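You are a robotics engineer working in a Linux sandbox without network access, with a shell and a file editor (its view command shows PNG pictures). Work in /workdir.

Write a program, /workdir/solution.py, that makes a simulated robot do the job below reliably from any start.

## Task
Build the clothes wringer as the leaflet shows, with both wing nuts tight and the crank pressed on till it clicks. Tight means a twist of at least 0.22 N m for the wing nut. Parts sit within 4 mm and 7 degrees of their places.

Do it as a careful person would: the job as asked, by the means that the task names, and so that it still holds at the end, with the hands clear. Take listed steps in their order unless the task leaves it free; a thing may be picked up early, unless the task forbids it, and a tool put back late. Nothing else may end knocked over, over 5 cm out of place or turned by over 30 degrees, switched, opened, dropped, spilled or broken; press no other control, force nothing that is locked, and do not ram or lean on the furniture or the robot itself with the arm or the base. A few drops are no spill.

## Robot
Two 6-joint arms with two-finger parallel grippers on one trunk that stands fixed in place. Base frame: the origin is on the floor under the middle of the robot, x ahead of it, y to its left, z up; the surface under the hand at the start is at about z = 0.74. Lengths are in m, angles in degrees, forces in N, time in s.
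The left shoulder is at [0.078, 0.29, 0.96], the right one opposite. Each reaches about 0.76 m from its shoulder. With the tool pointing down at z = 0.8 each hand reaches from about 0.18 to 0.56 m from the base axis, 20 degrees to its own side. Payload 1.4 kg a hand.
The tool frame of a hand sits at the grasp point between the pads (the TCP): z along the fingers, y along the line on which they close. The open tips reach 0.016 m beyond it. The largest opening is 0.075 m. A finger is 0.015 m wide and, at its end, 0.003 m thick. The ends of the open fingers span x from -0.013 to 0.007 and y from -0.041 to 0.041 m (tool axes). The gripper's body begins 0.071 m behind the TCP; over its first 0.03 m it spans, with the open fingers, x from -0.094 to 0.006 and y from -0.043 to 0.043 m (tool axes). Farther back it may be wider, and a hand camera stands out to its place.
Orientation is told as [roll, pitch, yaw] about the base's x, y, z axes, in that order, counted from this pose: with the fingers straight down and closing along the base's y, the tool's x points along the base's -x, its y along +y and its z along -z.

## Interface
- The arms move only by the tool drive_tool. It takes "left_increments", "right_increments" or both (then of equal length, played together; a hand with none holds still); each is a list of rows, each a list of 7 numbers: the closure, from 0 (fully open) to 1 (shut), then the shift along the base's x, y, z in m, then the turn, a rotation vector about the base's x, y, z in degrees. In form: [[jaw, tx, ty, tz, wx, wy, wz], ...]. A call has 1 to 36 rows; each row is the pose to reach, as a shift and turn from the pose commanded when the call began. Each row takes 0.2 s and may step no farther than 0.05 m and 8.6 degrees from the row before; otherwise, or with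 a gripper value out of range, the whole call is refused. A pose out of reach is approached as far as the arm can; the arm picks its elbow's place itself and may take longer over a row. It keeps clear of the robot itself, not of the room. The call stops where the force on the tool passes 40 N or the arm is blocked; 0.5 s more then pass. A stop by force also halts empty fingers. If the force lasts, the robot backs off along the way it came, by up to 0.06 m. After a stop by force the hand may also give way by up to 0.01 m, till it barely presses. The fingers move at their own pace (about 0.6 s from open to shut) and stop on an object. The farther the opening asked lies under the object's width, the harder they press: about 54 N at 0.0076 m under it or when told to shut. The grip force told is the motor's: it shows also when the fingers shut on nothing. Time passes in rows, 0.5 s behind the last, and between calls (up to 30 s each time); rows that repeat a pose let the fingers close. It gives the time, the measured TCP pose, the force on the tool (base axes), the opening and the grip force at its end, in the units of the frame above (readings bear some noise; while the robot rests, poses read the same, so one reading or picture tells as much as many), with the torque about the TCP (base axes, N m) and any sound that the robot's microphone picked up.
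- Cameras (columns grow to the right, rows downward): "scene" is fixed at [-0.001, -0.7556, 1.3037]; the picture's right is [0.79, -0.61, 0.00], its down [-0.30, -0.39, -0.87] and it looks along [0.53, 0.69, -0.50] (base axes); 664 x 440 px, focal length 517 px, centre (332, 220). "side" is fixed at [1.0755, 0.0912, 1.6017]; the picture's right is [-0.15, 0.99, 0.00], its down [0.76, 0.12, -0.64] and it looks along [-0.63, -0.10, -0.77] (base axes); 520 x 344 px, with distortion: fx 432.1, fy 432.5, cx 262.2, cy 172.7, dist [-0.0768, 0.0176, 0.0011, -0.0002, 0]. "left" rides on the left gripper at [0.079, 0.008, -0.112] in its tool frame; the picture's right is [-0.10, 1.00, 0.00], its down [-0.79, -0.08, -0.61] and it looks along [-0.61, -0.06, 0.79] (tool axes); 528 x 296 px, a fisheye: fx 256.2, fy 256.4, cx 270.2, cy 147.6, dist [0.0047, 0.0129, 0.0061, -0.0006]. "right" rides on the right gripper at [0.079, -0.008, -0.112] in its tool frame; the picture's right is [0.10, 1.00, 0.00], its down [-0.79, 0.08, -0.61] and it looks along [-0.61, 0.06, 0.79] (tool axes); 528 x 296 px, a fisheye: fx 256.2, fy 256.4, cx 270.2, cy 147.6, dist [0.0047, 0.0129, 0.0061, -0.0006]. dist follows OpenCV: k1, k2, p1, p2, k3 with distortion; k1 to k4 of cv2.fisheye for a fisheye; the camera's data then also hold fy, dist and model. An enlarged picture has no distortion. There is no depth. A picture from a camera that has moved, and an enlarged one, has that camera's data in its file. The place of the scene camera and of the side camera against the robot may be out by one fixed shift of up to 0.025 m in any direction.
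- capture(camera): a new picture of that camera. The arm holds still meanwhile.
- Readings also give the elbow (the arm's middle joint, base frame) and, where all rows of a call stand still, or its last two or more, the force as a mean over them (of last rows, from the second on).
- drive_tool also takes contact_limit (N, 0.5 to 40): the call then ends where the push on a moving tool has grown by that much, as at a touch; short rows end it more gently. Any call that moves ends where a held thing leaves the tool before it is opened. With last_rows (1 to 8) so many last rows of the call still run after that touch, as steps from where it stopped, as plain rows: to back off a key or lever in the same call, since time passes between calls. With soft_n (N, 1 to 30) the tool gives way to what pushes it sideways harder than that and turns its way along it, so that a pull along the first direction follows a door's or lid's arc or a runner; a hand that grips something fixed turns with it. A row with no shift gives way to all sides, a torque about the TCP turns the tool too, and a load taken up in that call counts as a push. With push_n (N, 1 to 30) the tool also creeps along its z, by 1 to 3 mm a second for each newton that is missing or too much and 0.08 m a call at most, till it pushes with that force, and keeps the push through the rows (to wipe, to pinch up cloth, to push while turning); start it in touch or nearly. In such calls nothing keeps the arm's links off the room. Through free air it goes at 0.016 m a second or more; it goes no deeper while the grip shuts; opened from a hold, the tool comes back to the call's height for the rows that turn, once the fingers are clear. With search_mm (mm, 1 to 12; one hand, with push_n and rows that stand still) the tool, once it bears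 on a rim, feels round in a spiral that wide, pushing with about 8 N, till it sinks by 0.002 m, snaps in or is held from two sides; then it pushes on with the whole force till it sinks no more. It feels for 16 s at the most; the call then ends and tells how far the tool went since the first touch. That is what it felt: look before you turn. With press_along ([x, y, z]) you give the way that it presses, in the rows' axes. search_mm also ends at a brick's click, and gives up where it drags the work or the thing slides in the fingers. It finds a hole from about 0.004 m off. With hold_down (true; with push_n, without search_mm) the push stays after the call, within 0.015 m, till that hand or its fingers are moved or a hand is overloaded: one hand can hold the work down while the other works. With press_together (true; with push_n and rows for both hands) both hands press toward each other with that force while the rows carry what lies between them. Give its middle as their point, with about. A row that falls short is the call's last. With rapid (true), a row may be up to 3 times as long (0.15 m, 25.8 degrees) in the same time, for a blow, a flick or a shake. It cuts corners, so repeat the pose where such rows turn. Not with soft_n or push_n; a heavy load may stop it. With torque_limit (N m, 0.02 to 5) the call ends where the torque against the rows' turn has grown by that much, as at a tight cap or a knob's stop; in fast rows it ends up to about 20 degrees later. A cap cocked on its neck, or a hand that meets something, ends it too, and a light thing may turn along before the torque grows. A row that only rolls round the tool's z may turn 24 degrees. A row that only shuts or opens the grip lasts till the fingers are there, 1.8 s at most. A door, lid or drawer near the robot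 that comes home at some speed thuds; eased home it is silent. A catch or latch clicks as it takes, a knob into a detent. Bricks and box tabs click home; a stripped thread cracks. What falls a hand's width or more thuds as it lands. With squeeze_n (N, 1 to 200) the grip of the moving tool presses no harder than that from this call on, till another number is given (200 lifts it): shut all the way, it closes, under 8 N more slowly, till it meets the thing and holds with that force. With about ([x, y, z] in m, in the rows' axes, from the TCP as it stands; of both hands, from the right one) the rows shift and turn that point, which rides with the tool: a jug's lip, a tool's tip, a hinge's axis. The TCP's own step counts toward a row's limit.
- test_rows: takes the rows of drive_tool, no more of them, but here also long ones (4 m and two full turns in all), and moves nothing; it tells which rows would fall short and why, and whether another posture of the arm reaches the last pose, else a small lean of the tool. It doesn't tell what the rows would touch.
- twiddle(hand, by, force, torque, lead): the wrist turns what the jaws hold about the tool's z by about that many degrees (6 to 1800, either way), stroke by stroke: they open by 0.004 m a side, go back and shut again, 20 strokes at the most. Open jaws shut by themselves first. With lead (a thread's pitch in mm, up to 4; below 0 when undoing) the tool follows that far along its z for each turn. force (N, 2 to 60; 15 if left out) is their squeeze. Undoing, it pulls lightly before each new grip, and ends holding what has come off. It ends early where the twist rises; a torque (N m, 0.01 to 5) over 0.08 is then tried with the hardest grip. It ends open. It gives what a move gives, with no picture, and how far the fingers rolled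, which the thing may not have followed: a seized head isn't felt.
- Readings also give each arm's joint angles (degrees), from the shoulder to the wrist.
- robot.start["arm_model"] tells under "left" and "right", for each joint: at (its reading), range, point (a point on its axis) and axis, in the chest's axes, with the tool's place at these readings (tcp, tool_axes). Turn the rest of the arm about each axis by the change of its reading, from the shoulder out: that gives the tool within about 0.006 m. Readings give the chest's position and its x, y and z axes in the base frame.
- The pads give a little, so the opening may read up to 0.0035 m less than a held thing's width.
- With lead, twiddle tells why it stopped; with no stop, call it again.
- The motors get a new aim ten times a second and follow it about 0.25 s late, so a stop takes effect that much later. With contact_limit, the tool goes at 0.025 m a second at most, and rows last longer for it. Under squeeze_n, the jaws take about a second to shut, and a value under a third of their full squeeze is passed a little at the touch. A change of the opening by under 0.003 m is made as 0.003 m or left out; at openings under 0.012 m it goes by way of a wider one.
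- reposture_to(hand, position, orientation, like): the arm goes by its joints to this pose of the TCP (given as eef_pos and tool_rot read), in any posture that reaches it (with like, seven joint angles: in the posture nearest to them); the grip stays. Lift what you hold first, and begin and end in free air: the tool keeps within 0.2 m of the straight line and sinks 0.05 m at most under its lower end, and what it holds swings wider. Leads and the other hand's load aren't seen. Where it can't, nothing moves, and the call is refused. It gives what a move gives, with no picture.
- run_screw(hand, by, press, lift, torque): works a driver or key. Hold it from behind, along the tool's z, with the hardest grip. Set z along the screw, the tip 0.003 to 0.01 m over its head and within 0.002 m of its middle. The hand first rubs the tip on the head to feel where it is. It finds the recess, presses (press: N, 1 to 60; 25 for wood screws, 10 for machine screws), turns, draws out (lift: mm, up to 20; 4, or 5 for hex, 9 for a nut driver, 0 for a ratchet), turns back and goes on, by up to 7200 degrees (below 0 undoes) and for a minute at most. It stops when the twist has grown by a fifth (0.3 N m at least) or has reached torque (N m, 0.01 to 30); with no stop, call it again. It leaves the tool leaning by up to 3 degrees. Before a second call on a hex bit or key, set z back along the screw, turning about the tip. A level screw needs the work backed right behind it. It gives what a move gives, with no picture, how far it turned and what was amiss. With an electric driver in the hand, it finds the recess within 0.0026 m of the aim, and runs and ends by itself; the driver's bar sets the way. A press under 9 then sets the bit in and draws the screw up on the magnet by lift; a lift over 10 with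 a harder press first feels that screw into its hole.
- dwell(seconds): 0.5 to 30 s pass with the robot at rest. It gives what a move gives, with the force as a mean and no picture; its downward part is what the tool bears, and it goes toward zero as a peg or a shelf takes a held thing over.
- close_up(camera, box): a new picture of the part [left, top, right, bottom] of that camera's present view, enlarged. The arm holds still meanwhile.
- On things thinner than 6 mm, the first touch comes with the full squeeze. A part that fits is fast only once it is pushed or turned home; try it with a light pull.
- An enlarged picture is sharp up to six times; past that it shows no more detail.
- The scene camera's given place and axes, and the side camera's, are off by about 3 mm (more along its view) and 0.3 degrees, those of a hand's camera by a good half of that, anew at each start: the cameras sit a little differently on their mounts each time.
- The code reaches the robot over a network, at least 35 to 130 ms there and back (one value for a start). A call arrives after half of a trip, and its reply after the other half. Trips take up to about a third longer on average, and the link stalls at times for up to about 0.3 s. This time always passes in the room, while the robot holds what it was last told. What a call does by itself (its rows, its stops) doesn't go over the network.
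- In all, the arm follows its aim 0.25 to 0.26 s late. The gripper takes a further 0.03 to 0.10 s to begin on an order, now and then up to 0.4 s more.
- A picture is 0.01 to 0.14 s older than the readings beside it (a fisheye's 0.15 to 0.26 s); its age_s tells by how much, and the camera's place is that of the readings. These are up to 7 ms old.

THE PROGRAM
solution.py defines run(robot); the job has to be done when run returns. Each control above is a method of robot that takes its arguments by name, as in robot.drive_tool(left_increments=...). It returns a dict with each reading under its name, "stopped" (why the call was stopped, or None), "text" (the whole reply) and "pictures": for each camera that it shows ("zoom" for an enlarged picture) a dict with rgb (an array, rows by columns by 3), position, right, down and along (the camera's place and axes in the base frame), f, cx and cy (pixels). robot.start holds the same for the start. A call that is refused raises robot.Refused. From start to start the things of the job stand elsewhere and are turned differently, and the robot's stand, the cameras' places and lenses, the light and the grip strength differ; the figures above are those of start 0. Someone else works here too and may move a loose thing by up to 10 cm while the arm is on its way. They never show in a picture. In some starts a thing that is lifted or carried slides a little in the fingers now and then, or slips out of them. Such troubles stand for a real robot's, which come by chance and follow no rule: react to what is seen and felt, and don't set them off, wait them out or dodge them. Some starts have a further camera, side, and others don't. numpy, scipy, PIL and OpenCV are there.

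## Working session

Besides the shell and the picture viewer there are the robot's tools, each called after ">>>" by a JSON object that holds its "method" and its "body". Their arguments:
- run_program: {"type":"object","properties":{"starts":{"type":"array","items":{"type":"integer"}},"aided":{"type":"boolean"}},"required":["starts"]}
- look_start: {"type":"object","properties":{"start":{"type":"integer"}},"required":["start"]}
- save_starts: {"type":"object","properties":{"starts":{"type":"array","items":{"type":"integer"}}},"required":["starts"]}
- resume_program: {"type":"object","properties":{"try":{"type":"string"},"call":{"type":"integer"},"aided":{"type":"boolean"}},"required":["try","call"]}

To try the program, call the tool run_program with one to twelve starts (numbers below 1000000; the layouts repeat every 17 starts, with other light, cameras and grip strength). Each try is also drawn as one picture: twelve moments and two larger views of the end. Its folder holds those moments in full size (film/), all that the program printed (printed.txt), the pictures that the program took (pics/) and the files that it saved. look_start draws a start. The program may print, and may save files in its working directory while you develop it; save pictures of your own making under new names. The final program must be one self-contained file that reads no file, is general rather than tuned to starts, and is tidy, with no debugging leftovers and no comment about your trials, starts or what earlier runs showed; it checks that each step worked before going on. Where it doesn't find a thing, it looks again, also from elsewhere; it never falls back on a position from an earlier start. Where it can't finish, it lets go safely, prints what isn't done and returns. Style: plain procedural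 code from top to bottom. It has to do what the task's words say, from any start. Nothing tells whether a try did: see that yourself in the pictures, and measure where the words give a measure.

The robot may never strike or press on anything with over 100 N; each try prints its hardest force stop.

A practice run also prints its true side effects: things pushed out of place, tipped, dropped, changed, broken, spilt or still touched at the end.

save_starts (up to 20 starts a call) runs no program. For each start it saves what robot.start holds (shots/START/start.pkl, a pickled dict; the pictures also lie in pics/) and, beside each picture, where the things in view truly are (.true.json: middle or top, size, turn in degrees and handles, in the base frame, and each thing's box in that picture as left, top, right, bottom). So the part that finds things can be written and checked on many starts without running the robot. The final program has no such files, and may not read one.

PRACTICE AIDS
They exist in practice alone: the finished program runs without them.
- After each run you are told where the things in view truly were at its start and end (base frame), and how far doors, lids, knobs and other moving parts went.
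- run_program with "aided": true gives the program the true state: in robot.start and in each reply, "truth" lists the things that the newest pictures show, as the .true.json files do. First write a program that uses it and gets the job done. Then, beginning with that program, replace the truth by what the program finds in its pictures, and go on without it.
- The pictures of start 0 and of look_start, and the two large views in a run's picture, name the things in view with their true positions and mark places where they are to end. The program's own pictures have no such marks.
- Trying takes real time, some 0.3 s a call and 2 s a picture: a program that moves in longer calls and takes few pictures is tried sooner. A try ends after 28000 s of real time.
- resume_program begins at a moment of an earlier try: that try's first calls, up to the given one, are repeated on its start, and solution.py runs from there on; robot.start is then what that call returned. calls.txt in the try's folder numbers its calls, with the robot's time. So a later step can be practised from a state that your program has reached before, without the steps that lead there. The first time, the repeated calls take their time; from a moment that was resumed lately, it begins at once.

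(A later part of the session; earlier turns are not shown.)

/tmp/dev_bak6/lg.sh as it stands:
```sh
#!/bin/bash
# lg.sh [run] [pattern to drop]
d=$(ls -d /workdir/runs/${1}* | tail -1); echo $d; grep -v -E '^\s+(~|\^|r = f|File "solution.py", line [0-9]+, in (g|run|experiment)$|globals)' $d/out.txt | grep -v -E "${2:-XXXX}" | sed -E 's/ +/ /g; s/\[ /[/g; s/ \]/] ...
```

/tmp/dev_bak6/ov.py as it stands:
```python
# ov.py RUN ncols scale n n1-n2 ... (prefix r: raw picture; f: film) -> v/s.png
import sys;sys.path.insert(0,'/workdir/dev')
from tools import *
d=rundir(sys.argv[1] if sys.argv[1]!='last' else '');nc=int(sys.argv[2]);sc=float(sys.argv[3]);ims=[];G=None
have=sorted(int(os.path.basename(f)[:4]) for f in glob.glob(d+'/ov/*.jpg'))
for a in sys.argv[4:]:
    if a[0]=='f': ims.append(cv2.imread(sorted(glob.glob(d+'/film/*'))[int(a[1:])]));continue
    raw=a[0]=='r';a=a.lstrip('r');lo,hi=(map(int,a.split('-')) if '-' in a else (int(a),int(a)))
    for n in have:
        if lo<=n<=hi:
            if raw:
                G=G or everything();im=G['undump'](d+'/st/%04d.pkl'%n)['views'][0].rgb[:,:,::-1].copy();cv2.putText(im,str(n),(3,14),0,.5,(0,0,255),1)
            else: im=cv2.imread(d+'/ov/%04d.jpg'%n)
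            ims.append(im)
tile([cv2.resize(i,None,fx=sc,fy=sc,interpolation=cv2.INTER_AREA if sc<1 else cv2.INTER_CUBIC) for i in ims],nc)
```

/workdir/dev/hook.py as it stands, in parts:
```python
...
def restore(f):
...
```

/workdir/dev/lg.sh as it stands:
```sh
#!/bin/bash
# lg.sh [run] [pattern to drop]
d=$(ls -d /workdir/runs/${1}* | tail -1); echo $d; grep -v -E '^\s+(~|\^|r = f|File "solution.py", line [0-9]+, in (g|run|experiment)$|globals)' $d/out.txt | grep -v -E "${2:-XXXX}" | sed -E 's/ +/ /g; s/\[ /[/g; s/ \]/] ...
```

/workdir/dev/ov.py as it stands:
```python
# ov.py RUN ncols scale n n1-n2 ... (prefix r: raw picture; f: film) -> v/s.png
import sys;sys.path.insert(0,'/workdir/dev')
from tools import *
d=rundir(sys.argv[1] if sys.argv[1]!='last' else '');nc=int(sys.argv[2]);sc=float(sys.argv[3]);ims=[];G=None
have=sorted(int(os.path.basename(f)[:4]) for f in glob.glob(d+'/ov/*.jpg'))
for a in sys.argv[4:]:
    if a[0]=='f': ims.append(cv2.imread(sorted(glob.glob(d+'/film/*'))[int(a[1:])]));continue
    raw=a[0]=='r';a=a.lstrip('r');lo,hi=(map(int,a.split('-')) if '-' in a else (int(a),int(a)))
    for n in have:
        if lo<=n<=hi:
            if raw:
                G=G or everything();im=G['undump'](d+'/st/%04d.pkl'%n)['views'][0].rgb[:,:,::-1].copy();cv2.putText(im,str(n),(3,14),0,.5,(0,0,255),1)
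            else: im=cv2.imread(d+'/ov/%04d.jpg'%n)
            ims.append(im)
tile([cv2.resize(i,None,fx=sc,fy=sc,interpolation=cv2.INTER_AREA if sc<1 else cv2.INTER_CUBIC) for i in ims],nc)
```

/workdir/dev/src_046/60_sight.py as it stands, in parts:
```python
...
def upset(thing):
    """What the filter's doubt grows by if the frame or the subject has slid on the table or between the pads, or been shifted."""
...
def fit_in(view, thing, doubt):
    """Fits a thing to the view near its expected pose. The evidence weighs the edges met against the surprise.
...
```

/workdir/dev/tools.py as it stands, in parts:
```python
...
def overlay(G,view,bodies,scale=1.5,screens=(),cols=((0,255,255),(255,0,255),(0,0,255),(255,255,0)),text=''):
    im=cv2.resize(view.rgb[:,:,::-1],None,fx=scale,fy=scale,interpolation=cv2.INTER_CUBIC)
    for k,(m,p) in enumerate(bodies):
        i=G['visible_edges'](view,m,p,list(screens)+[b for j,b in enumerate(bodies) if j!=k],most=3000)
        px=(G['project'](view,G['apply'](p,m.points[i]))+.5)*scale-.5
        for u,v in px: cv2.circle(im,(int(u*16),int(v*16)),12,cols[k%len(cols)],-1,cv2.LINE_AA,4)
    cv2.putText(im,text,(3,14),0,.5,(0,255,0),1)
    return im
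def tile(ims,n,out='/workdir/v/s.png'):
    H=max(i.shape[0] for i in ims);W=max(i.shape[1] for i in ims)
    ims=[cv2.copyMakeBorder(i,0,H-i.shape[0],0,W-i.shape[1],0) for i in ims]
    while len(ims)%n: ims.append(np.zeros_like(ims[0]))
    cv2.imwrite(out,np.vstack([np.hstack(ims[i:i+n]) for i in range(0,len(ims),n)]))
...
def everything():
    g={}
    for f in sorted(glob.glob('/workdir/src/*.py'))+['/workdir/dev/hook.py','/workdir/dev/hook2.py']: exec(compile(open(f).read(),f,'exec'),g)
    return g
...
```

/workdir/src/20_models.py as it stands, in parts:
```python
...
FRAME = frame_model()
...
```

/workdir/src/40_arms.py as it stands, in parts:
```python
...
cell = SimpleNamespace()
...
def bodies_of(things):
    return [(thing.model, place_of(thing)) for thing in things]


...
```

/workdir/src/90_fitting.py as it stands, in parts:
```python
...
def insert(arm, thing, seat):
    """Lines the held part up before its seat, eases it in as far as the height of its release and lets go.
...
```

```bash
cd /workdir; ls runs/046_start47 | head -20; dev/lg.sh 046_start47 " fit " | awk -F'[][ ]' '$2>=1064 && $2<=1082' | cut -c1-190; python3 dev/ov.py 046_start47 4 0.6 1069-1081
```

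```text
calls.txt
film
film.png
out.txt
ov
pics
printed.txt
sag.txt
solution.py
st
[1064 1815s] settle r [-0.3 -0.1 -0.4] [-0.1 -0.2 -0.2]
[1067 1815s] M lr L19 [-56.7 0. 115.4] [-0.1 -0.2 -0.2] v [0.4 0.5] F [-1. -2. 0.]
[1071 1819s] M lr L5 [-56.5 0.3 103.] [-0.8 0.1 -0.1] v [0.4 0.5] F [-0. -2. 1.]
[1075 1821s] M lr L5 [-62.9 0.1 99.2] [-1. 0.1 2.3] v [2. 0.9] F [-0. -2. 0.]
[1081 1827s] M lr L0 [-77.3 0.8 97.4] [-0.4 0.1 0.] v [0.6 1.] F 
[1081 1827s] sits False [[-20.8, 0.8, -0.5], [-20.7, 0.8, 1.3]]
```

View /workdir/v/s.png

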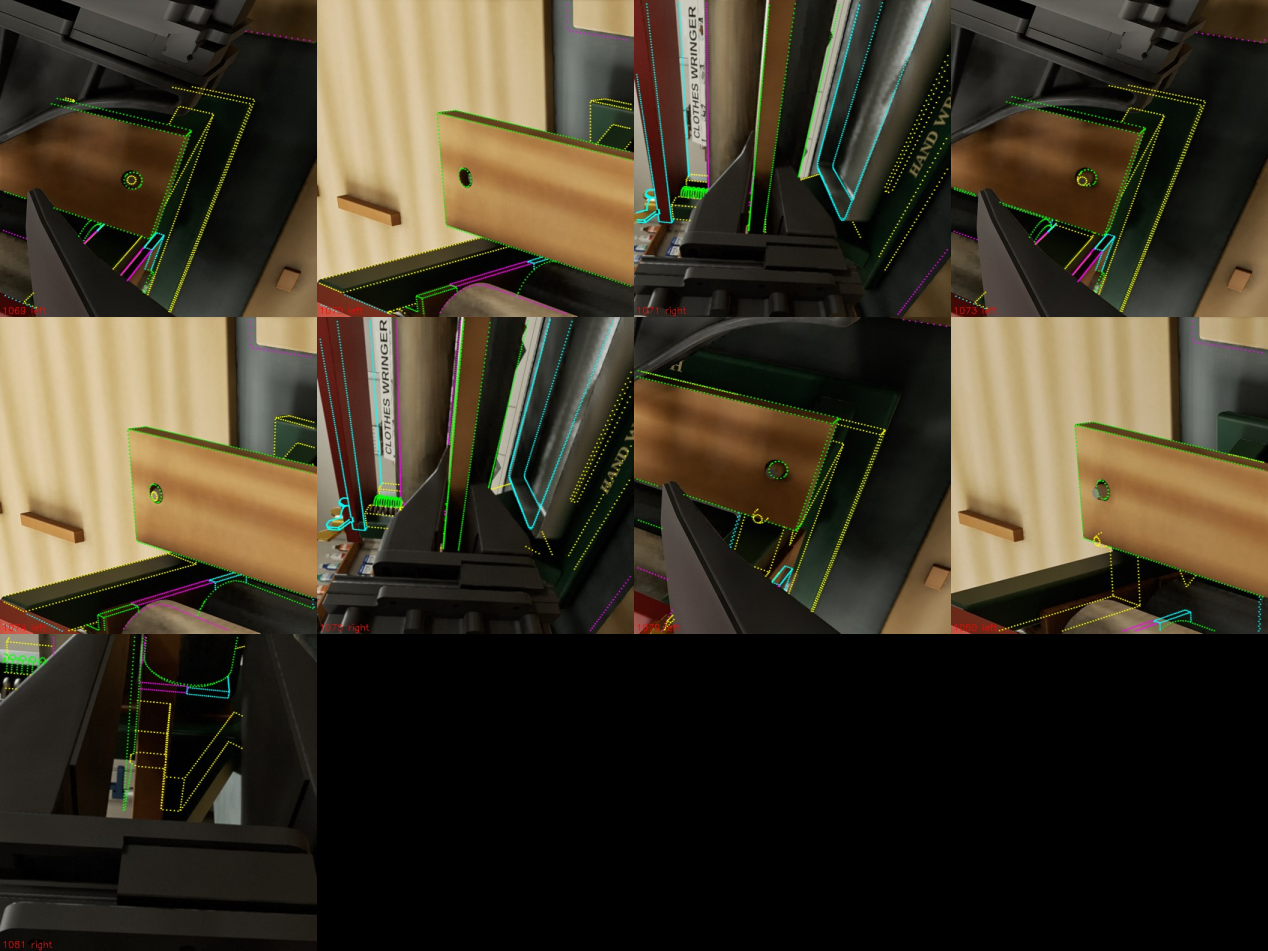

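```bash
cd /workdir; cat > dev/bold.py <<'E'
import re,sys,glob
pat=re.compile(r'\[(\d+) +(\d+)s\] +fit (\w) (.+?) ([\d.]+) n(\d+) x(\d+) e(-?\d+) (BOLD )?(.*)')
kind=sys.argv[1]
for f in sorted(sum([glob.glob(f'runs/{r}_start*/out.txt') for r in sys.argv[2:]],[])):
    prev=None
    for l in open(f):
        m=pat.match(re.sub(' +',' ',l))
        if not m: continue
        if m[9] and prev and m[4]==kind and prev[4]==kind:
            n=int(m[6]); e=int(m[8])-6-0.06*n
            if e>int(prev[8]) and e>6:
                print(f.split('/')[1][4:],m[1],m[3],'normal',prev[5],'n'+prev[6],'x'+prev[7],'| bold',m[5],'n'+m[6],'x'+m[7],re.sub(r'\[ ','[',m[10]))
        prev=m
E
python3 dev/bold.py frame 042 046 | cut -c1-130
```

```text
start36 14 r normal 0.49 n165 x4 | bold 0.68 n165 x1 [1.6 21.9 20.9] [3.7 -0.7 -1.5]
start36 357 r normal 0.61 n271 x4 | bold 0.75 n273 x11 [1.3 -4.9 1.4] [-0.3 -0. -3.8]
start36 360 l normal 0.74 n194 x46 | bold 0.79 n198 x19 [-2.3 3.7 -2. ] [0.1 -0.1 2.1]
start36 963 r normal 0.73 n116 x64 | bold 0.75 n114 x1 [0.6 -2.6 -0.5] [-0.1 0.1 -1.4]
start36 1036 r normal 0.54 n50 x7 | bold 0.75 n51 x4 [0.5 1.3 1.1] [0. 0. 3.7]
start37 392 r normal 0.67 n263 x36 | bold 0.74 n263 x6 [-0.3 -3.7 -0.6] [-0.3 0.2 -3.1]
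start37 395 l normal 0.70 n128 x40 | bold 0.76 n197 x9 [-1.8 3.2 -1. ] [0.1 -0. 3.5]
start37 397 r normal 0.69 n304 x31 | bold 0.75 n302 x7 [2.4 -4.9 0.7] [-0.2 0.2 -3.7]
start37 410 l normal 0.62 n75 x3 | bold 0.71 n113 x4 [2. 0.4 -1.7] [-0.1 -0. 0.7]
start37 897 r normal 0.81 n35 x30 | bold 0.82 n38 x1 [5.5 -0.5 2.5] [0.1 0. 0.7]
start37 898 l normal 0.67 n87 x73 | bold 0.66 n99 x5 [-4.7 -2.1 1.7] [0.1 0.2 0.6]
start37 918 l normal 0.71 n95 x59 | bold 0.70 n105 x3 [-0. -0.3 -1. ] [0.1 0.2 0.1]
start37 1093 r normal 0.57 n73 x4 | bold 0.73 n71 x4 [0.4 -0.9 1.2] [0.1 -0.1 -2.6]
start38 306 l normal 0.52 n115 x13 | bold 0.62 n113 x3 [0.7 -5.1 -0.7] [0.1 -0.4 0.5]
start38 683 r normal 0.82 n36 x27 | bold 0.78 n110 x0 [0.3 -0.6 1.5] [-0.1 -0.1 -0.2]
start40 211 r normal 0.68 n266 x27 | bold 0.75 n266 x6 [0.7 -2.8 0.9] [-0.1 -0. -3.5]
start40 247 l normal 0.58 n80 x29 | bold 0.67 n79 x4 [10.7 -1.4 -0.2] [-0.4 0.3 2.7]
start40 394 r normal 0.62 n185 x6 | bold 0.63 n368 x2 [-1.4 -2.1 0.6] [-0.3 0.2 1.2]
start40 474 l normal 0.54 n91 x1 | bold 0.68 n89 x3 [-0.4 2.1 0.9] [-0.1 0.1 -3.1]
start40 489 l normal 0.54 n62 x12 | bold 0.67 n71 x2 [-0.8 -0. -0.2] [-0.1 0.2 -2.8]
start40 500 l normal 0.53 n73 x2 | bold 0.68 n81 x6 [-0.9 4.4 2.5] [-0.2 0.1 2.8]
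start41 859 l normal 0.60 n80 x6 | bold 0.72 n82 x3 [-1. 2.7 -1.1] [-0. -0.2 -2.1]
start41 877 l normal 0.59 n83 x37 | bold 0.72 n81 x12 [-2.2 5.6 -2.7] [0.1 -0.1 -2.5]
start41 880 l normal 0.33 n248 x21 | bold 0.63 n244 x7 [-10.1 -7. 1.3] [-0.1 -0.2 2. ]
start41 1276 r normal 0.88 n29 x28 | bold 0.81 n55 x0 [6.2 2.1 -2.4] [0. 0. 0.]
start41 1539 r normal 0.58 n58 x3 | bold 0.66 n110 x1 [1.1 -2.1 1. ] [-0. -0.1 1.4]
start41 1644 r normal 0.86 n29 x32 | bold 0.82 n58 x0 [5.5 2.4 -1.5] [0. 0.1 -0.1]
start42 513 l normal 0.40 n98 x28 | bold 0.66 n110 x4 [4.4 -12.6 -0.8] [0.2 0.1 1. ]
start42 530 l normal 0.39 n93 x7 | bold 0.66 n87 x2 [-2.1 10.6 0.4] [0.2 0.1 0.1]
start42 673 l normal 0.80 n81 x31 | bold 0.78 n117 x0 [-0.6 -0.2 0. ] [0.2 -0.1 0.1]
start43 475 l normal 0.52 n60 x2 | bold 0.83 n60 x3 [-0.3 2.1 -0.3] [-0. -0. -3.1]
start43 902 r normal 0.53 n52 x2 | bold 0.80 n52 x3 [-2.6 0.2 2.8] [-0. -0. 3.4]
start43 985 l normal 0.41 n225 x15 | bold 0.64 n230 x8 [13.9 -3.5 0.1] [0.8 -0.3 -3.8]
start44 544 l normal 0.55 n78 x0 | bold 0.70 n82 x4 [-0.6 2. 0.8] [-0.1 0.1 -3.8]
start44 558 l normal 0.26 n171 x44 | bold 0.59 n143 x6 [-14.4 0.1 -1.4] [0.3 -0.1 4.2]
start44 573 l normal 0.53 n111 x1 | bold 0.68 n111 x5 [-1.6 3. 1.4] [-0.2 0.3 -3.5]
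start44 593 l normal 0.45 n162 x23 | bold 0.75 n153 x3 [-9.1 -0.8 1.1] [0.1 -0.1 2.8]
start45 221 l normal 0.53 n196 x1 | bold 0.72 n196 x6 [-2.7 7.2 1.4] [-0.2 0. -3.5]
start45 223 l normal 0.36 n391 x36 | bold 0.70 n383 x7 [-8.7 -5.9 -1.2] [0. -0.2 3.2]
start46 205 r normal 0.65 n264 x23 | bold 0.73 n263 x9 [0.8 -4.2 1.1] [-0.4 0.2 -3.8]
start46 252 l normal 0.57 n85 x35 | bold 0.78 n84 x6 [16.7 -0.7 -2.4] [-0.2 0. 3.7]
start46 335 l normal 0.76 n142 x32 | bold 0.78 n209 x1 [-1.3 0.4 0.2] [0.3 0.1 0.9]
start46 490 l normal 0.51 n66 x40 | bold 0.71 n81 x7 [-3.2 9.4 4.6] [-0. 0.1 -2.5]
start46 560 r normal 0.55 n61 x2 | bold 0.67 n76 x2 [-2.1 -3.8 0.7] [0.2 -0.1 2.1]
start46 759 r normal 0.61 n93 x36 | bold 0.76 n107 x4 [-6.2 5.3 0.5] [0. 0.2 2.9]
start46 922 r normal 0.62 n201 x47 | bold 0.77 n161 x8 [-0.5 -5.5 1.6] [-0.8 0.4 -3.3]
start47 433 l normal 0.50 n113 x1 | bold 0.66 n111 x5 [-1. 3.9 2. ] [-0.2 0.3 -3.2]
start47 435 l normal 0.32 n171 x47 | bold 0.63 n161 x3 [-13.5 0.1 0. ] [0.1 -0. 2.7]
start47 436 l normal 0.50 n122 x3 | bold 0.67 n121 x6 [0.2 4.2 1.6] [-0.2 0.3 -3.1]
start47 440 l normal 0.30 n168 x17 | bold 0.64 n160 x4 [-13.7 -0.7 -1. ] [0.1 -0. 3.1]
start47 441 l normal 0.52 n119 x3 | bold 0.66 n120 x5 [0.1 3.7 1.1] [-0.2 0.2 -3.1]
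start47 445 l normal 0.30 n182 x12 | bold 0.61 n186 x3 [-13.6 -0.5 -0.6] [0.1 -0. 3.2]
start47 446 l normal 0.55 n107 x5 | bold 0.68 n110 x5 [1. -5.3 -5.2] [0. -0.1 2.4]
start47 453 l normal 0.33 n187 x80 | bold 0.68 n177 x4 [11.3 -3.3 -0.1] [0.1 0.2 -2.4]
start47 454 l normal 0.48 n141 x7 | bold 0.66 n142 x9 [0.2 -3.9 -4.1] [0. -0.1 2.3]
start47 618 l normal 0.57 n86 x10 | bold 0.68 n113 x18 [-22. -5.2 1.2] [-0. 0.1 7.6]
start47 846 r normal 0.54 n82 x13 | bold 0.68 n81 x5 [0.4 -0.2 -0.8] [0.2 -0.1 2.8]
start47 931 r normal 0.57 n77 x13 | bold 0.77 n53 x0 [0.1 -1.2 1.8] [-0. -0.1 0.1]
start47 947 r normal 0.58 n84 x16 | bold 0.83 n58 x9 [-1.5 1.2 2. ] [-0. -0. -4.8]
start47 1074 l normal 0.61 n160 x2 | bold 0.72 n158 x5 [0.3 -0.3 0. ] [-0.5 -0. -2.6]
start47 1086 l normal 0.37 n256 x18 | bold 0.64 n273 x6 [-18.6 -1. -1.2] [0.1 0.1 0.6]
start48 912 l normal 0.55 n125 x2 | bold 0.79 n115 x6 [-0.2 -1.4 -0.5] [0. 0.3 3.5]
start48 954 r normal 0.57 n89 x2 | bold 0.73 n91 x2 [-0.5 -0.9 0.1] [0. -0.1 -2.6]
start48 955 r normal 0.34 n180 x89 | bold 0.59 n192 x4 [8.3 1.1 -1. ] [0.2 0.1 2.6]
start49 548 l normal 0.50 n98 x29 | bold 0.74 n89 x4 [-4.8 -1.1 -1.1] [0.1 0. 0.5]
start49 602 l normal 0.65 n77 x20 | bold 0.79 n75 x2 [-2.5 1.2 0.6] [0. 0. 0.9]
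start49 726 r normal 0.61 n61 x1 | bold 0.65 n124 x4 [-1.3 -1.2 0.9] [0.1 -0. 2. ]
start49 911 r normal 0.46 n66 x20 | bold 0.69 n68 x3 [4.2 3.8 0.9] [0.1 -0.2 -2.7]
start50 30 r normal 0.64 n37 x43 | bold 0.66 n78 x1 [3. 4.6 -5.6] [0. -0.2 1.4]
start50 759 r normal 0.54 n66 x1 | bold 0.72 n69 x3 [-0.7 -1.9 0.8] [-0. -0.1 2.7]
start50 802 r normal 0.54 n88 x41 | bold 0.67 n90 x2 [1.9 10. 0. ] [0.1 0. -0.1]
start50 1208 r normal 0.57 n115 x17 | bold 0.70 n108 x0 [-0.2 -2.1 0.7] [0. 0.2 -0.1]
start50 1227 r normal 0.57 n137 x15 | bold 0.70 n131 x2 [0.2 1.3 -1.1] [-0.2 0.2 0.4]
start51 138 r normal 0.81 n178 x21 | bold 0.82 n268 x6 [1.1 0.2 -0.5] [-0.2 -0.5 -0.5]
start52 226 l normal 0.65 n277 x72 | bold 0.69 n279 x17 [-1. 3.6 -1.9] [0.1 0.4 2.9]
start52 229 r normal 0.62 n114 x24 | bold 0.83 n206 x3 [-3.7 -4.5 -0.2] [0.2 0. -3. ]
start52 231 l normal 0.61 n312 x31 | bold 0.68 n315 x4 [3.7 5.4 -0. ] [0.1 0.3 3.1]
start52 357 r normal 0.33 n232 x43 | bold 0.72 n228 x4 [5.5 -3.6 -1. ] [-0.3 0.5 -1.3]
start52 885 r normal 0.55 n75 x10 | bold 0.71 n79 x6 [0.5 -0.2 -0.1] [-0.1 0.2 4.3]
start52 959 l normal 0.48 n186 x25 | bold 0.65 n227 x11 [14.1 -5.1 -2.2] [1. -0. -4.8]
start53 197 r normal 0.66 n268 x26 | bold 0.74 n271 x8 [0.8 -3.4 1. ] [-0.3 0. -3.9]
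start53 231 l normal 0.73 n199 x27 | bold 0.82 n190 x5 [-2.4 1.7 -0.5] [0.4 -0. 2.6]
start53 233 r normal 0.69 n291 x24 | bold 0.76 n293 x4 [3.1 -3.8 0.7] [-0.1 0. -2.8]
start53 262 r normal 0.51 n127 x44 | bold 0.65 n114 x12 [21.7 1.3 -4.2] [-0. -0.5 3.1]
start53 515 r normal 0.53 n103 x2 | bold 0.74 n107 x4 [0.1 -1.2 -1.3] [-0. 0.1 -2.9]
start53 750 r normal 0.60 n66 x2 | bold 0.67 n133 x4 [-0.8 -1.5 0.1] [0.1 -0. 3.7]
start53 752 l normal 0.63 n80 x25 | bold 0.68 n90 x4 [-0.3 2.8 0.2] [-0. 0.2 -3.6]
start53 839 r normal 0.51 n54 x1 | bold 0.75 n52 x4 [0.1 -1. 1.7] [-0. -0. 3.7]
start56 499 l normal 0.51 n82 x8 | bold 0.68 n84 x3 [-1.1 0.7 -0.8] [-0.1 0. 2.7]
start56 757 r normal 0.60 n109 x5 | bold 0.80 n112 x3 [-5. 8.6 0.9] [0.1 0. 2.4]
start56 763 r normal 0.59 n77 x26 | bold 0.67 n77 x3 [-0.2 -8.4 0.4] [0. 0.2 1.5]
start56 768 r normal 0.70 n74 x34 | bold 0.70 n75 x1 [-0.5 -0.2 0.3] [0. -0.2 0.5]
start56 773 r normal 0.72 n75 x32 | bold 0.72 n76 x0 [0.4 -0.2 -0. ] [-0.1 0.1 -0.2]
start56 884 r normal 0.61 n96 x21 | bold 0.73 n97 x5 [-3.1 0.8 -0.6] [0. -0.3 -3.7]
start56 1140 r normal 0.58 n143 x11 | bold 0.77 n122 x19 [2.7 13.1 -10.1] [0.1 0.1 -1.8]
start60 462 l normal 0.50 n77 x4 | bold 0.68 n79 x4 [-1.1 0.7 0.1] [-0.1 0.1 3.1]
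start60 518 l normal 0.46 n173 x8 | bold 0.58 n175 x2 [-4.6 1.1 -1.2] [0.4 0.1 -0.7]
start60 634 l normal 0.63 n78 x30 | bold 0.82 n91 x3 [-5.6 0.8 0.5] [-0.1 -0. 2.4]
start60 733 r normal 0.56 n80 x9 | bold 0.65 n101 x1 [-1.2 2. 0.4] [-0.1 0.1 0.7]
start60 739 r normal 0.53 n69 x10 | bold 0.75 n49 x3 [-1.4 -1. 1.8] [-0. -0.1 3.1]
start60 769 r normal 0.59 n77 x4 | bold 0.76 n75 x3 [-0.7 -1.2 0.3] [0. 0. 2.6]
start60 857 r normal 0.55 n72 x11 | bold 0.79 n82 x3 [-1. 0.8 0.2] [-0.1 0.2 -3.2]
```

```bash
cd /workdir; cat dev/tools.py | head -70; sed -n 1,75p src/20_models.py
```

```text
import sys,os,json,glob,pickle,time
def load(*names):
    g={}
    for n in names: exec(compile(open(glob.glob(f'/workdir/src/{n}*.py')[0]).read(),n,'exec'),g)
    return g
import numpy as np,cv2
def pic(run,n):
    f=glob.glob('/workdir/runs/%03d_*/pics/%03d_*.png'%(run,n))[0]
    d=json.load(open(f[:-3]+'json'));d['rgb']=cv2.imread(f)[:,:,::-1].copy();return d
def overlay(G,view,bodies,scale=1.5,screens=(),cols=((0,255,255),(255,0,255),(0,0,255),(255,255,0)),text=''):
    im=cv2.resize(view.rgb[:,:,::-1],None,fx=scale,fy=scale,interpolation=cv2.INTER_CUBIC)
    for k,(m,p) in enumerate(bodies):
        i=G['visible_edges'](view,m,p,list(screens)+[b for j,b in enumerate(bodies) if j!=k],most=3000)
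        px=(G['project'](view,G['apply'](p,m.points[i]))+.5)*scale-.5
        for u,v in px: cv2.circle(im,(int(u*16),int(v*16)),12,cols[k%len(cols)],-1,cv2.LINE_AA,4)
    cv2.putText(im,text,(3,14),0,.5,(0,255,0),1)
    return im
def tile(ims,n,out='/workdir/v/s.png'):
    H=max(i.shape[0] for i in ims);W=max(i.shape[1] for i in ims)
    ims=[cv2.copyMakeBorder(i,0,H-i.shape[0],0,W-i.shape[1],0) for i in ims]
    while len(ims)%n: ims.append(np.zeros_like(ims[0]))
    cv2.imwrite(out,np.vstack([np.hstack(ims[i:i+n]) for i in range(0,len(ims),n)]))
def truth(s):
    T={}
    for f in glob.glob(f'/workdir/shots/{s}/pics/*.true.json'):
        for t in json.load(open(f))['things']: T[(t['name'],tuple(t['centre']))]=t
    return list(T.values())
def everything():
    g={}
    for f in sorted(glob.glob('/workdir/src/*.py'))+['/workdir/dev/hook.py','/workdir/dev/hook2.py']: exec(compile(open(f).read(),f,'exec'),g)
    return g
def rundir(r): return sorted(glob.glob('/workdir/runs/%s*'%r))[-1]


# ---------------------------------------------------------------- the parts, drawn in mm

def rounded(xs, ys, radius):
    """The outline of a rectangle with rounded corners."""
    corners = ((xs[1] - radius, ys[1] - radius), (xs[0] + radius, ys[1] - radius),
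               (xs[0] + radius, ys[0] + radius), (xs[1] - radius, ys[0] + radius))
    return np.array([(x + radius * np.cos(angle), y + radius * np.sin(angle)) for quarter, (x, y) in enumerate(corners)
                     for angle in (quarter + np.linspace(0, 1, 5)) * np.pi / 2])


def frame_model():
    """Origin under the middle of the base, x away from the robot, the rollers along y."""
    shapes = [block((-74.2, 74.2), (-149.5, 149.5), (1, 11.6))]
    for side in (1, -1):
        cheek = (side * 117.2, side * 134.7)
        shapes.append(prism([(-65.5, 11.6), (65.5, 11.6), (27.4, 69.3), (-27.4, 69.3)], *cheek, axis=1))
        shapes.append(block((side * 53, side * 56), (-60.5, 60.5), (11.6, 15.6)))
        shapes.append(block((-29, 29), (side * 103, side * 106), (11.6, 15.6)))
        for way in (1, -1):
            shapes.append(block((way * 14.35, way * 27), cheek, (69.3, 184.7)))
            shapes.append(prism([(way * 27, 66.3), (way * 27, 96.9), (way * 74.8, 96.9), (way * 74.8, 89.3)], *cheek, axis=1))
            shapes.append(lathe([(96.9, 2.9), (108.5, 2.9), (111.5, 1.8)], (way * 56.5, side * 126), sides=14))
            stud = [(184.7, 2.9), (205, 2.9), (205.8, 2.3)] if side != way else [(184.7, 2.9), (193.3, 2.9), (196.3, 1.8)]
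            shapes.append(lathe(stud, (way * 20.7, side * 126), sides=14))
    return make_model(shapes)


def bearing_model(height, groove_above, groove_below, extra=()):
    """Origin under the middle, the shaft's grooves along y."""
    arc = np.linspace(0, np.pi, 9)
    xs, cuts = np.r_[-12.1, -6.8 * np.cos(arc), 12.1], np.r_[0, 6.8 * np.sin(arc), 0]
    shapes = [prism([(xs[k], z) for k in (n, n + 1) for z in (groove_below * cuts[k], height - groove_above * cuts[k])],
                    -13.5, 13.5, axis=1) for n in range(len(xs) - 1)]
    shapes += [block((a * 12.1, a * 18.9), (b * 9.8, b * 13.5), (0, height)) for a in (1, -1) for b in (1, -1)]
    return make_model(shapes + list(extra), 1.0)


def roller_model(with_crank_end):
    """Origin in the middle, the axis along y, the crank's end at -y."""
    shapes = [lathe([(-110, 19.5), (-107.5, 22), (107.5, 22), (110, 19.5)], axis=1, sides=28),
              lathe([(-152.7 if with_crank_end else -142, 6.1), (142, 6.1)], axis=1)]
    if with_crank_end:
        shapes.append(lathe([(-170, 3.5), (-167.6, 4.65), (-152.7, 4.65)], axis=1))
    return make_model(shapes)


def plank_model(width, thickness, holes):
    """Origin under the middle, the length along y."""
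    marks = [lathe([(thickness - 0.1, 3.7), (thickness, 3.7)], (x, y), sides=16) for x in holes for y in (126, -126)]
    model = make_model([block((-width / 2, width / 2), (-140, 140), (0, thickness))], marks=marks)
    model.holes = block(holes, (126, -126), (thickness,)) * MM
    return model


def pan_model():
    """Origin under the middle, the length along y. It is so shiny that only the edges of its rim and its floor show."""
    ring = rounded((-50, 50), (-100, 100), 8)
    inner = ring * (49.2 / 50, 99.2 / 100)
    walls = [prism([ring[k - 1], ring[k], inner[k], inner[k - 1]], 1, 22) for k in range(len(ring))]
    return make_model(walls + [prism(ring, 0, 1)], 2.5, [prism(rounded((-48, 48), (-98, 98), 5), 3, 3.1)], above=20)


def spring_model(spin):
    """Origin under the middle, the axis along z. Its edges are those of the wire; a core hides the far side."""
    def normal(turns, around):
        angle = 2 * np.pi * turns + np.radians(spin)
        return np.column_stack([np.cos(angle) * np.cos(around), np.sin(angle) * np.cos(around), np.sin(around)])

    def surface(turns, around):
        height = np.interp(turns, (0, 0.72, 6.28, 7), (1.1, 1.2, 29.4, 29.5))
        return MM * (7.1 * normal(turns, 0 * around) + np.outer(height, Z) + 1.2 * normal(turns, around))

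    rows = []
```

```bash
cd /workdir; cat src/30_vision.py | sed -n 1,201p
```

```text
# ---------------------------------------------------------------- fitting models to pictures

def make_view(picture):
    axes = np.column_stack([picture['right'], picture['down'], picture['along']])
    tones = cv2.GaussianBlur(np.log(picture['rgb'].astype(np.float32) + 25), (0, 0), 0.7)
    return SimpleNamespace(rgb=picture['rgb'], tones=tones, f=picture['f'], cx=picture['cx'], cy=picture['cy'],
                           pose=pose(picture['position'], Rotation.from_matrix(axes).as_matrix()),
                           screens=[], responses={})


def project(view, points):
    local = apply(inverse(view.pose), points)
    return local[..., :2] / np.maximum(local[..., 2:], 0.01) * view.f + (view.cx - 0.5, view.cy - 0.5)


def in_picture(view, pixels, border=4):
    return ((pixels > border) & (pixels < np.array(view.rgb.shape[1::-1]) - 1 - border)).all(-1)


def visible_edges(view, model, place, screens=(), most=500, anywhere=False):
    """Indices of the model's edge samples that the view shows; with anywhere, if nothing else were in the way."""
    eye = apply(inverse(place), view.pose[:3, 3])
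    rays = unit(eye - model.points)
    first, second = (rays * model.first).sum(1), (rays * model.second).sum(1)
    shown = np.where(model.sharp, np.maximum(first, second) > 0, first * second < 0)
    shown &= np.abs((rays * model.tangents).sum(1)) < 0.97
    index = np.flatnonzero(shown)
    if not anywhere:
        index = index[in_picture(view, project(view, apply(place, model.points[index])))]
    index = index[::len(index) // (2 * most) + 1]
    index = index[~hidden(model, eye, model.points[index])]
    if not anywhere:
        index = index[~screened(list(screens) + view.screens, view.pose[:3, 3], apply(place, model.points[index]))]
    return index


def edge_pixels(view, points, tangents):
    """Where edge samples lie in the picture, and the edges' normals there."""
    pixels = project(view, points)
    ways = unit(project(view, points + 0.1 * MM * tangents) - pixels)
    return pixels, ways[..., ::-1] * (1, -1)


def edge_slopes(view, points, normals, pivot):
    """How many pixels edge samples move along their normals for a shift of the pivot and a turn about it."""
    local = apply(inverse(view.pose), points)
    pull = np.column_stack([normals, -(normals * local[:, :2]).sum(1) / local[:, 2]])
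    pull = pull * view.f / local[:, 2:] @ view.pose[:3, :3].T
    return np.hstack([pull, np.cross(points - pivot, pull)])


def edge_candidates(view, pixels, normals, reach):
    """The edges that cross each sample's normal: their offsets in pixels and their strengths from 0 to 1."""
    across = np.arange(-reach - 2, reach + 3)[None, :, None, None] * normals[:, None, None]
    along = np.arange(-4, 5, 2)[None, None, :, None] * (normals[:, ::-1] * (1, -1))[:, None, None]
    grid = (pixels[:, None, None] + across + along).astype(np.float32).reshape(len(pixels), -1, 2)
    strips = cv2.remap(view.tones, grid, None, cv2.INTER_LINEAR, borderMode=cv2.BORDER_REPLICATE)
    strips = strips.reshape(len(pixels), -1, 5, 3)
    steps = strips[:, 2:] - strips[:, :-2]
    mean = steps.mean(2)
    slope = np.sqrt((mean ** 2).mean(2))
    scatter = np.sqrt(((steps - mean[:, :, None]) ** 2).mean((2, 3)))
    before, here, after = slope[:, :-2], slope[:, 1:-1], slope[:, 2:]
    offsets = np.arange(-reach, reach + 1) + ((after - before) / (4 * here - 2 * before - 2 * after + 1e-9)).clip(-1, 1)
    strengths = here ** 2 / (here ** 2 + 0.035 ** 2 + 2 * scatter[:, 1:-1] ** 2)
    return offsets, strengths * ((here >= before) & (here > after))


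def refine(views, bodies, pivot, slack, reaches=(12, 5, 3), screens=()):
    """Moves rigidly joined bodies, a list of (model, pose), until their edges meet the pictures' edges.

    The slack is the 6 x 6 spread of the shift of the pivot and of the turn about it (radians) that is
    believed possible. Returns the motion, the share of the edges that were met and the information gained.
    """
    belief = np.linalg.inv(slack)
    total, information, met, seen = np.zeros(6), belief, 0.0, 0.0
    motion = np.eye(4)
    for reach in reaches:
        slopes, offsets, strengths, weights = [], [], [], []
        placed = [(model, motion @ place) for model, place in bodies]
        for view in views:
            for number, (model, place) in enumerate(placed):
                index = visible_edges(view, model, place, list(screens) + placed[:number] + placed[number + 1:])
                if len(index) < 3:
                    continue
                points = apply(place, model.points[index])
                pixels, normals = edge_pixels(view, points, model.tangents[index] @ place[:3, :3].T)
                slopes.append(edge_slopes(view, points, normals, pivot + total[:3]))
                found = edge_candidates(view, pixels, normals, reach)
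                offsets.append(found[0])
                strengths.append(found[1])
                weights.append((model.lengths[index] * view.f / apply(inverse(view.pose), points)[:, 2] / 8).clip(0, 1))
        if not slopes:
            return SimpleNamespace(motion=motion, score=0.0, count=0.0, information=0 * belief)
        slopes, offsets, strengths, weights = map(np.concatenate, (slopes, offsets, strengths, weights))
        step = np.zeros(6)
        for width in np.geomspace(max(reach / 2, 1.2), max(reach / 6, 1.0), 7):
            misses = offsets - (slopes @ step)[:, None]
            likely = strengths * np.exp(-0.5 * (misses / width) ** 2)
            trust = weights * likely.sum(1) / (likely.sum(1) + 0.25) / (2 * width) ** 2
            miss = (likely * misses).sum(1) / (likely.sum(1) + 1e-9)
            information = slopes.T * trust @ slopes + belief
            step += np.linalg.solve(information, slopes.T @ (trust * miss) - belief @ (total + step))
        misses = offsets - (slopes @ step)[:, None]
        met, seen = weights @ (strengths * np.exp(-0.5 * (misses / 1.5) ** 2)).max(1), weights.sum()
        motion = moved(pose(pivot + total[:3]), step[:3], np.degrees(step[3:])) @ pose(-pivot - total[:3]) @ motion
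        total += step
    return SimpleNamespace(motion=motion, score=met / seen, count=seen, information=information - belief)


def spread_of(shift, degrees, axes=np.eye(3)):
    """A 6 x 6 spread from the uncertainties along and about three axes."""
    result = np.zeros((6, 6))
    result[:3, :3] = axes * (np.ones(3) * shift) ** 2 @ axes.T
    result[3:, 3:] = axes * np.radians(np.ones(3) * degrees) ** 2 @ axes.T
    return result


def responses(view, shrink):
    """Maps of how clear an edge is near each pixel, for eight directions, on a smaller picture."""
    if shrink not in view.responses:
        small = cv2.resize(view.tones, None, fx=1 / shrink, fy=1 / shrink, interpolation=cv2.INTER_AREA)
        dx, dy = cv2.Sobel(small, cv2.CV_32F, 1, 0) / 4, cv2.Sobel(small, cv2.CV_32F, 0, 1) / 4
        xx, xy, yy = (dx * dx).mean(2), (dx * dy).mean(2), (dy * dy).mean(2)
        power = xx + yy
        clear = power / (power + 0.06 ** 2 + 0.7 * cv2.GaussianBlur(power, (0, 0), 2.5))
        maps = []
        for angle in np.arange(8) * np.pi / 8:
            c, s = np.cos(angle), np.sin(angle)
            agree = (c * c * xx + 2 * c * s * xy + s * s * yy) / (power + 1e-9)
            layer = cv2.dilate((clear * agree ** 4).astype(np.float32), np.ones((2, 2)))
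            maps.append(cv2.GaussianBlur(layer, (0, 0), 0.8))
        view.responses[shrink] = np.array(maps)
    return view.responses[shrink]


def slide_scores(view, points, tangents, reach, shrink):
    """How well edge samples fit for each shift across the picture of up to reach small pixels."""
    pixels, normals = edge_pixels(view, points, tangents)
    maps = responses(view, shrink)
    ways = np.round(np.arctan2(normals[:, 1], normals[:, 0]) * 8 / np.pi).astype(int) % 8
    cells = np.round((pixels + 0.5) / shrink).astype(int)
    steps = np.arange(-reach, reach + 1)
    rows = (cells[:, 1, None] + steps).clip(0, maps.shape[1] - 1)
    columns = (cells[:, 0, None] + steps).clip(0, maps.shape[2] - 1)
    return maps[ways[:, None, None], rows[:, :, None], columns[:, None, :]].mean(0)


def best_shifts(scores, count):
    """The highest separate peaks of a map of slide_scores, as (score, shift in small pixels)."""
    rows, columns = np.nonzero(scores >= cv2.dilate(scores, np.ones((5, 5))))
    order = np.argsort(-scores[rows, columns])[:count]
    return [(scores[rows[k], columns[k]], np.array([columns[k], rows[k]]) - len(scores) // 2) for k in order]


def sideways(view, point, pixels):
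    """The shift, square to the view, that moves a point by so many pixels."""
    return view.pose[:3, :2] @ pixels * apply(inverse(view.pose), point)[2] / view.f


def either_way(span, step):
    count = round(min(span / step, 4))
    return np.linspace(-span, span, 2 * count + 1) if count else [0]


def register(view, body, pivot, slack, screens=(), tries=3):
    """Like refine for one body in one view, where it may lie as far off as the slack allows.

    It tries out shifts across the picture together with the two other motions that warp the body's image most.
    """
    model, place = body
    index = visible_edges(view, model, place, screens)
    if len(index) < 10:
        return SimpleNamespace(motion=np.eye(4), score=0.0, count=0.0, information=0 * slack)
    index = index[::len(index) // 250 + 1]
    points, tangents = apply(place, model.points[index]), model.tangents[index] @ place[:3, :3].T
    across, sight = view.pose[:3, :2], unit(pivot - view.pose[:3, 3])
    depth = max(0.05, apply(inverse(view.pose), pivot)[2])
    reach = min(120, 2 * np.sqrt(np.trace(across.T @ slack[:3, :3] @ across)) * view.f / depth)
    shrink = int(np.clip(reach / 20, 2, 4))
    others = np.column_stack([np.r_[sight, 0, 0, 0], np.eye(6)[:, 3:]])
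    others = others @ np.linalg.cholesky(others.T @ slack @ others)
    normals = edge_pixels(view, points, tangents)[1]
    warps = edge_slopes(view, points, normals, pivot) @ others
    _, sizes, modes = np.linalg.svd(warps - normals @ np.linalg.lstsq(normals, warps, rcond=0.05)[0], full_matrices=False)
    steps = 1.5 * shrink * np.sqrt(len(points)) / sizes
    guesses = []
    for first in either_way(1.8, steps[0]):
        for second in either_way(1.5, steps[1]):
            twist = others @ (first * modes[0] + second * modes[1])
            start = moved(pose(pivot), twist[:3], np.degrees(twist[3:])) @ pose(-pivot)
            scores = slide_scores(view, apply(start, points), tangents @ start[:3, :3].T, int(reach / shrink) + 1, shrink)
            guesses += [(score, shifted(start, sideways(view, pivot, shift * shrink))) for score, shift in best_shifts(scores, tries)]
    fits = []
    for _, guess in sorted(guesses, key=lambda entry: -entry[0])[:tries]:
        fit = refine([view], [(model, guess @ place)], apply(guess, pivot), slack, (5 * shrink, 3 * shrink, 4, 3), screens)
        fit.motion = fit.motion @ guess
        fits.append(fit)
    return max(fits, key=lambda fit: fit.score)
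```

```bash
cd /workdir; cat dev/hook.py | head -90; ls runs/046_start53/st | sed -n '1,5p;400,404p'; grep -n "def restore" -A22 dev/hook2.py dev/hook.py | head -50
```

```text
# ================= DEV HOOK (not part of the final program)
import sys, os, pickle, time, io, json, traceback
np.set_printoptions(suppress=True, precision=2, linewidth=200)
DEV = SimpleNamespace(calls=0, t=0.0, n=0, pending=None, truth={}, t0=time.time(), quiet=False)
_NAMED = {id(m): k for k, m in {**MODELS, 'FRAME': FRAME, 'HAND': HAND, 'CAMERA': CAMERA, 'STAND': STAND, 'WRIST': WRIST, 'FOREARM': FOREARM, 'LEAFLET': LEAFLET, 'F1': FINGERS[1], 'F-1': FINGERS[-1]}.items()}
_BYNAME = {**MODELS, 'FRAME': FRAME, 'HAND': HAND, 'CAMERA': CAMERA, 'STAND': STAND, 'WRIST': WRIST, 'FOREARM': FOREARM, 'LEAFLET': LEAFLET, 'F1': FINGERS[1], 'F-1': FINGERS[-1]}
class _P(pickle.Pickler):
    def persistent_id(self, o):
        if o is vars(cell).get('mishaps'): return 'none'
        if isinstance(o, Proxy): return 'robot'
        if isinstance(o, np.ndarray) and o.ndim == 3 and o.dtype == np.float32: return 'none'
        if isinstance(o, np.ndarray) and o.shape == (296, 528, 3): return 'lens'
        return _NAMED.get(id(o))
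class _U(pickle.Unpickler):
    def persistent_load(self, k): return np.zeros((296, 528, 3), np.uint8) if k == 'lens' else _BYNAME.get(k)
def dump(o, f):
    with open(f, 'wb') as h: _P(h).dump(o)
def undump(f): return _U(open(f, 'rb')).load()
def restore(f):
    d = undump(f); vars(cell).clear(); vars(cell).update(d['cell']); vars(cell).pop('mishaps', None)
    for a in cell.arms: vars(a).setdefault('tried', []); vars(a).setdefault('thrusts', []); vars(a).setdefault('sent', a.command)
    for t in cell.things: vars(t).setdefault('borne', 0.0); vars(t).setdefault('home', t.pose); vars(t).setdefault('spins', np.zeros(12)); vars(t).setdefault('as_taken', t.pose)
    vars(cell).setdefault('sounds', ''); vars(cell).setdefault('mishaps', (RuntimeError, ValueError, IndexError))
    if not isinstance(vars(cell).get('last_seen'), dict): cell.last_seen = {}
    for v in d.get('views', []):
        v.tones = cv2.GaussianBlur(np.log(v.rgb.astype(np.float32) + 25), (0, 0), 0.7); v.responses = {}
    return d
def fresh_seats():
    old = cell.seats; cell.seats = leaflet_seats()
    for a, b in zip(old, cell.seats): vars(b).update({k: v for k, v in vars(a).items() if k in ('part', 'done', 'goal', 'height', 'aside')})
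def log(*a): print(f'[{DEV.calls} {DEV.t:.0f}s]', *a)
def mm(v): return np.round(np.asarray(v) * 1e3, 1)
def rel(a, b):
    s, w = difference(a, b); return f'{mm(s)} {np.round(w, 1)}'
TIME_CAP = 2700
class TimeUp(Exception): pass
class Proxy:
    def __init__(s, r): s.r = r; s.start = r.start; s.Refused = r.Refused
    def __getattr__(s, name):
        def f(**k):
            r = getattr(s.r, name)(**k); DEV.calls += 1; DEV.t = r.get('time_s', DEV.t); DEV.reply = r
            if DEV.t > TIME_CAP: raise TimeUp()
            if r.get('truth'): DEV.truth = r['truth']
            if r.get('stopped'): log('STOPPED', r['stopped'])
            for line in r.get('text', '').split('\n'):
                if any(w in line.lower() for w in ('sound', 'heard', 'click', 'thud', 'crack', 'out of reach')): log('SOUND', line[:200])
            return r
        return f
def draw(view, bodies, text=''):
    im = view.rgb[:, :, ::-1].copy()
    for k, (m, p) in enumerate(bodies):
        i = visible_edges(view, m, p, [b for j, b in enumerate(bodies) if j != k], most=700)
        for u, v in project(view, apply(p, m.points[i])): cv2.circle(im, (int(u * 16), int(v * 16)), 10, ((0, 255, 255), (255, 0, 255), (255, 255, 0), (0, 255, 0))[k % 4], -1, cv2.LINE_AA, 4)
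    cv2.putText(im, text, (3, im.shape[0] - 6), 0, .5, (0, 0, 255), 1)
    return im
def flush_view():
    if DEV.pending is not None:
        n, view = DEV.pending; DEV.pending = None
        cv2.imwrite(f'ov/{n:04d}.jpg', draw(view, bodies_of(cell.things), f'{n} {view.arm.name}'), [1, 88])
def _wrap(name, before=None, after=None):
    if name not in globals(): return
    f = globals()[name]
    def g(*a, **k):
        if before: before(*a, **k)
        r = f(*a, **k)
        if after: after(r, *a, **k)
        return r
    globals()[name] = g
def _snapped(view, *a, **k):
    DEV.pending = (DEV.calls, view); dump(dict(cell=vars(cell), views=[view]), f'st/{DEV.calls:04d}.pkl')
def _fitted(fit, view, thing, *a, **k):
    if not DEV.quiet: log(' fit', view.arm.name[0], thing.kind, f'{fit.score:.2f} n{fit.count:.0f} x{fit.twist @ fit.weight @ fit.twist:.0f} e{fit.evidence:.0f}' + ('' if fit.doubt is cell.doubt else ' BOLD'), mm(fit.twist[:3]), np.round(np.degrees(fit.twist[3:]), 1))
def checkpoint(tag):
    flush_view(); dump(dict(cell=vars(cell), calls=DEV.calls), f'st/ck{DEV.calls:04d}.pkl'); log('== CK', tag, f'wall {time.time() - DEV.t0:.0f} cpu {time.process_time():.0f}')
def hooks():
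    _wrap('snap', lambda *a, **k: flush_view(), _snapped)
    _wrap('drive', lambda *a, **k: flush_view())
    _wrap('fit_in', None, _fitted)
    _wrap('settle', None, lambda r, arm, target, *a, **k: log(' settle', arm.name[0], rel(true_pose(arm), target)))
    if 'more_hooks' in globals(): more_hooks()
_run = globals().get('run')
def run(robot):
    sys.stdout = open('out.txt', 'w', buffering=1); os.makedirs('ov', exist_ok=True); os.makedirs('st', exist_ok=True)
    hooks(); robot = Proxy(robot)
    try:
        if RESUME:
            d = restore(RESUME); cell.robot = robot; cell.mishaps += (robot.Refused,); fresh_seats(); DEV.calls = d.get('calls') or int(RESUME[-8:-4])
        globals().get('experiment', _run)(robot)
0005.pkl
0007.pkl
0009.pkl
0012.pkl
0014.pkl
1024.pkl
1026.pkl
1027.pkl
1028.pkl
1032.pkl
dev/hook.py:21:def restore(f):
dev/hook.py-22-    d = undump(f); vars(cell).clear(); vars(cell).update(d['cell']); vars(cell).pop('mishaps', None)
dev/hook.py-23-    for a in cell.arms: vars(a).setdefault('tried', []); vars(a).setdefault('thrusts', []); vars(a).setdefault('sent', a.command)
dev/hook.py-24-    for t in cell.things: vars(t).setdefault('borne', 0.0); vars(t).setdefault('home', t.pose); vars(t).setdefault('spins', np.zeros(12)); vars(t).setdefault('as_taken', t.pose)
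dev/hook.py-25-    vars(cell).setdefault('sounds', ''); vars(cell).setdefault('mishaps', (RuntimeError, ValueError, IndexError))
dev/hook.py-26-    if not isinstance(vars(cell).get('last_seen'), dict): cell.last_seen = {}
dev/hook.py-27-    for v in d.get('views', []):
dev/hook.py-28-        v.tones = cv2.GaussianBlur(np.log(v.rgb.astype(np.float32) + 25), (0, 0), 0.7); v.responses = {}
dev/hook.py-29-    return d
dev/hook.py-30-def fresh_seats():
dev/hook.py-31-    old = cell.seats; cell.seats = leaflet_seats()
dev/hook.py-32-    for a, b in zip(old, cell.seats): vars(b).update({k: v for k, v in vars(a).items() if k in ('part', 'done', 'goal', 'height', 'aside')})
dev/hook.py-33-def log(*a): print(f'[{DEV.calls} {DEV.t:.0f}s]', *a)
dev/hook.py-34-def mm(v): return np.round(np.asarray(v) * 1e3, 1)
dev/hook.py-35-def rel(a, b):
dev/hook.py-36-    s, w = difference(a, b); return f'{mm(s)} {np.round(w, 1)}'
dev/hook.py-37-TIME_CAP = 2700
dev/hook.py-38-class TimeUp(Exception): pass
dev/hook.py-39-class Proxy:
dev/hook.py-40-    def __init__(s, r): s.r = r; s.start = r.start; s.Refused = r.Refused
dev/hook.py-41-    def __getattr__(s, name):
dev/hook.py-42-        def f(**k):
dev/hook.py-43-            r = getattr(s.r, name)(**k); DEV.calls += 1; DEV.t = r.get('time_s', DEV.t); DEV.reply = r
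```

```bash
cd /workdir; cat > dev/bv.py <<'E'
import sys; sys.path.insert(0,'dev'); from tools import *
g=everything(); globals().update(g)
ims=[]
for spec in sys.argv[1:]:
    run,n=spec.split(':')
    d=restore(f'runs/{run}/st/{int(n):04d}.pkl'); v=d['views'][0]
    for doubt,tag in ((cell.doubt,'normal'),(cell.doubt+upset(cell.frame),'bold')):
        f=fit_in(v,cell.frame,doubt)
        others=bodies_of(t for t in cell.things if t is not cell.frame)
        ims.append(overlay(g,v,[(FRAME,f.motion@cell.frame.pose)],1.2,others,text=f'{spec} {tag} {f.score:.2f} n{f.count:.0f} yaw {np.degrees(f.twist[5]):.1f}'))
tile(ims,2)
E
python3 dev/bv.py 046_start53:197 046_start53:515 046_start47:1074
```

```text
(no output)
```

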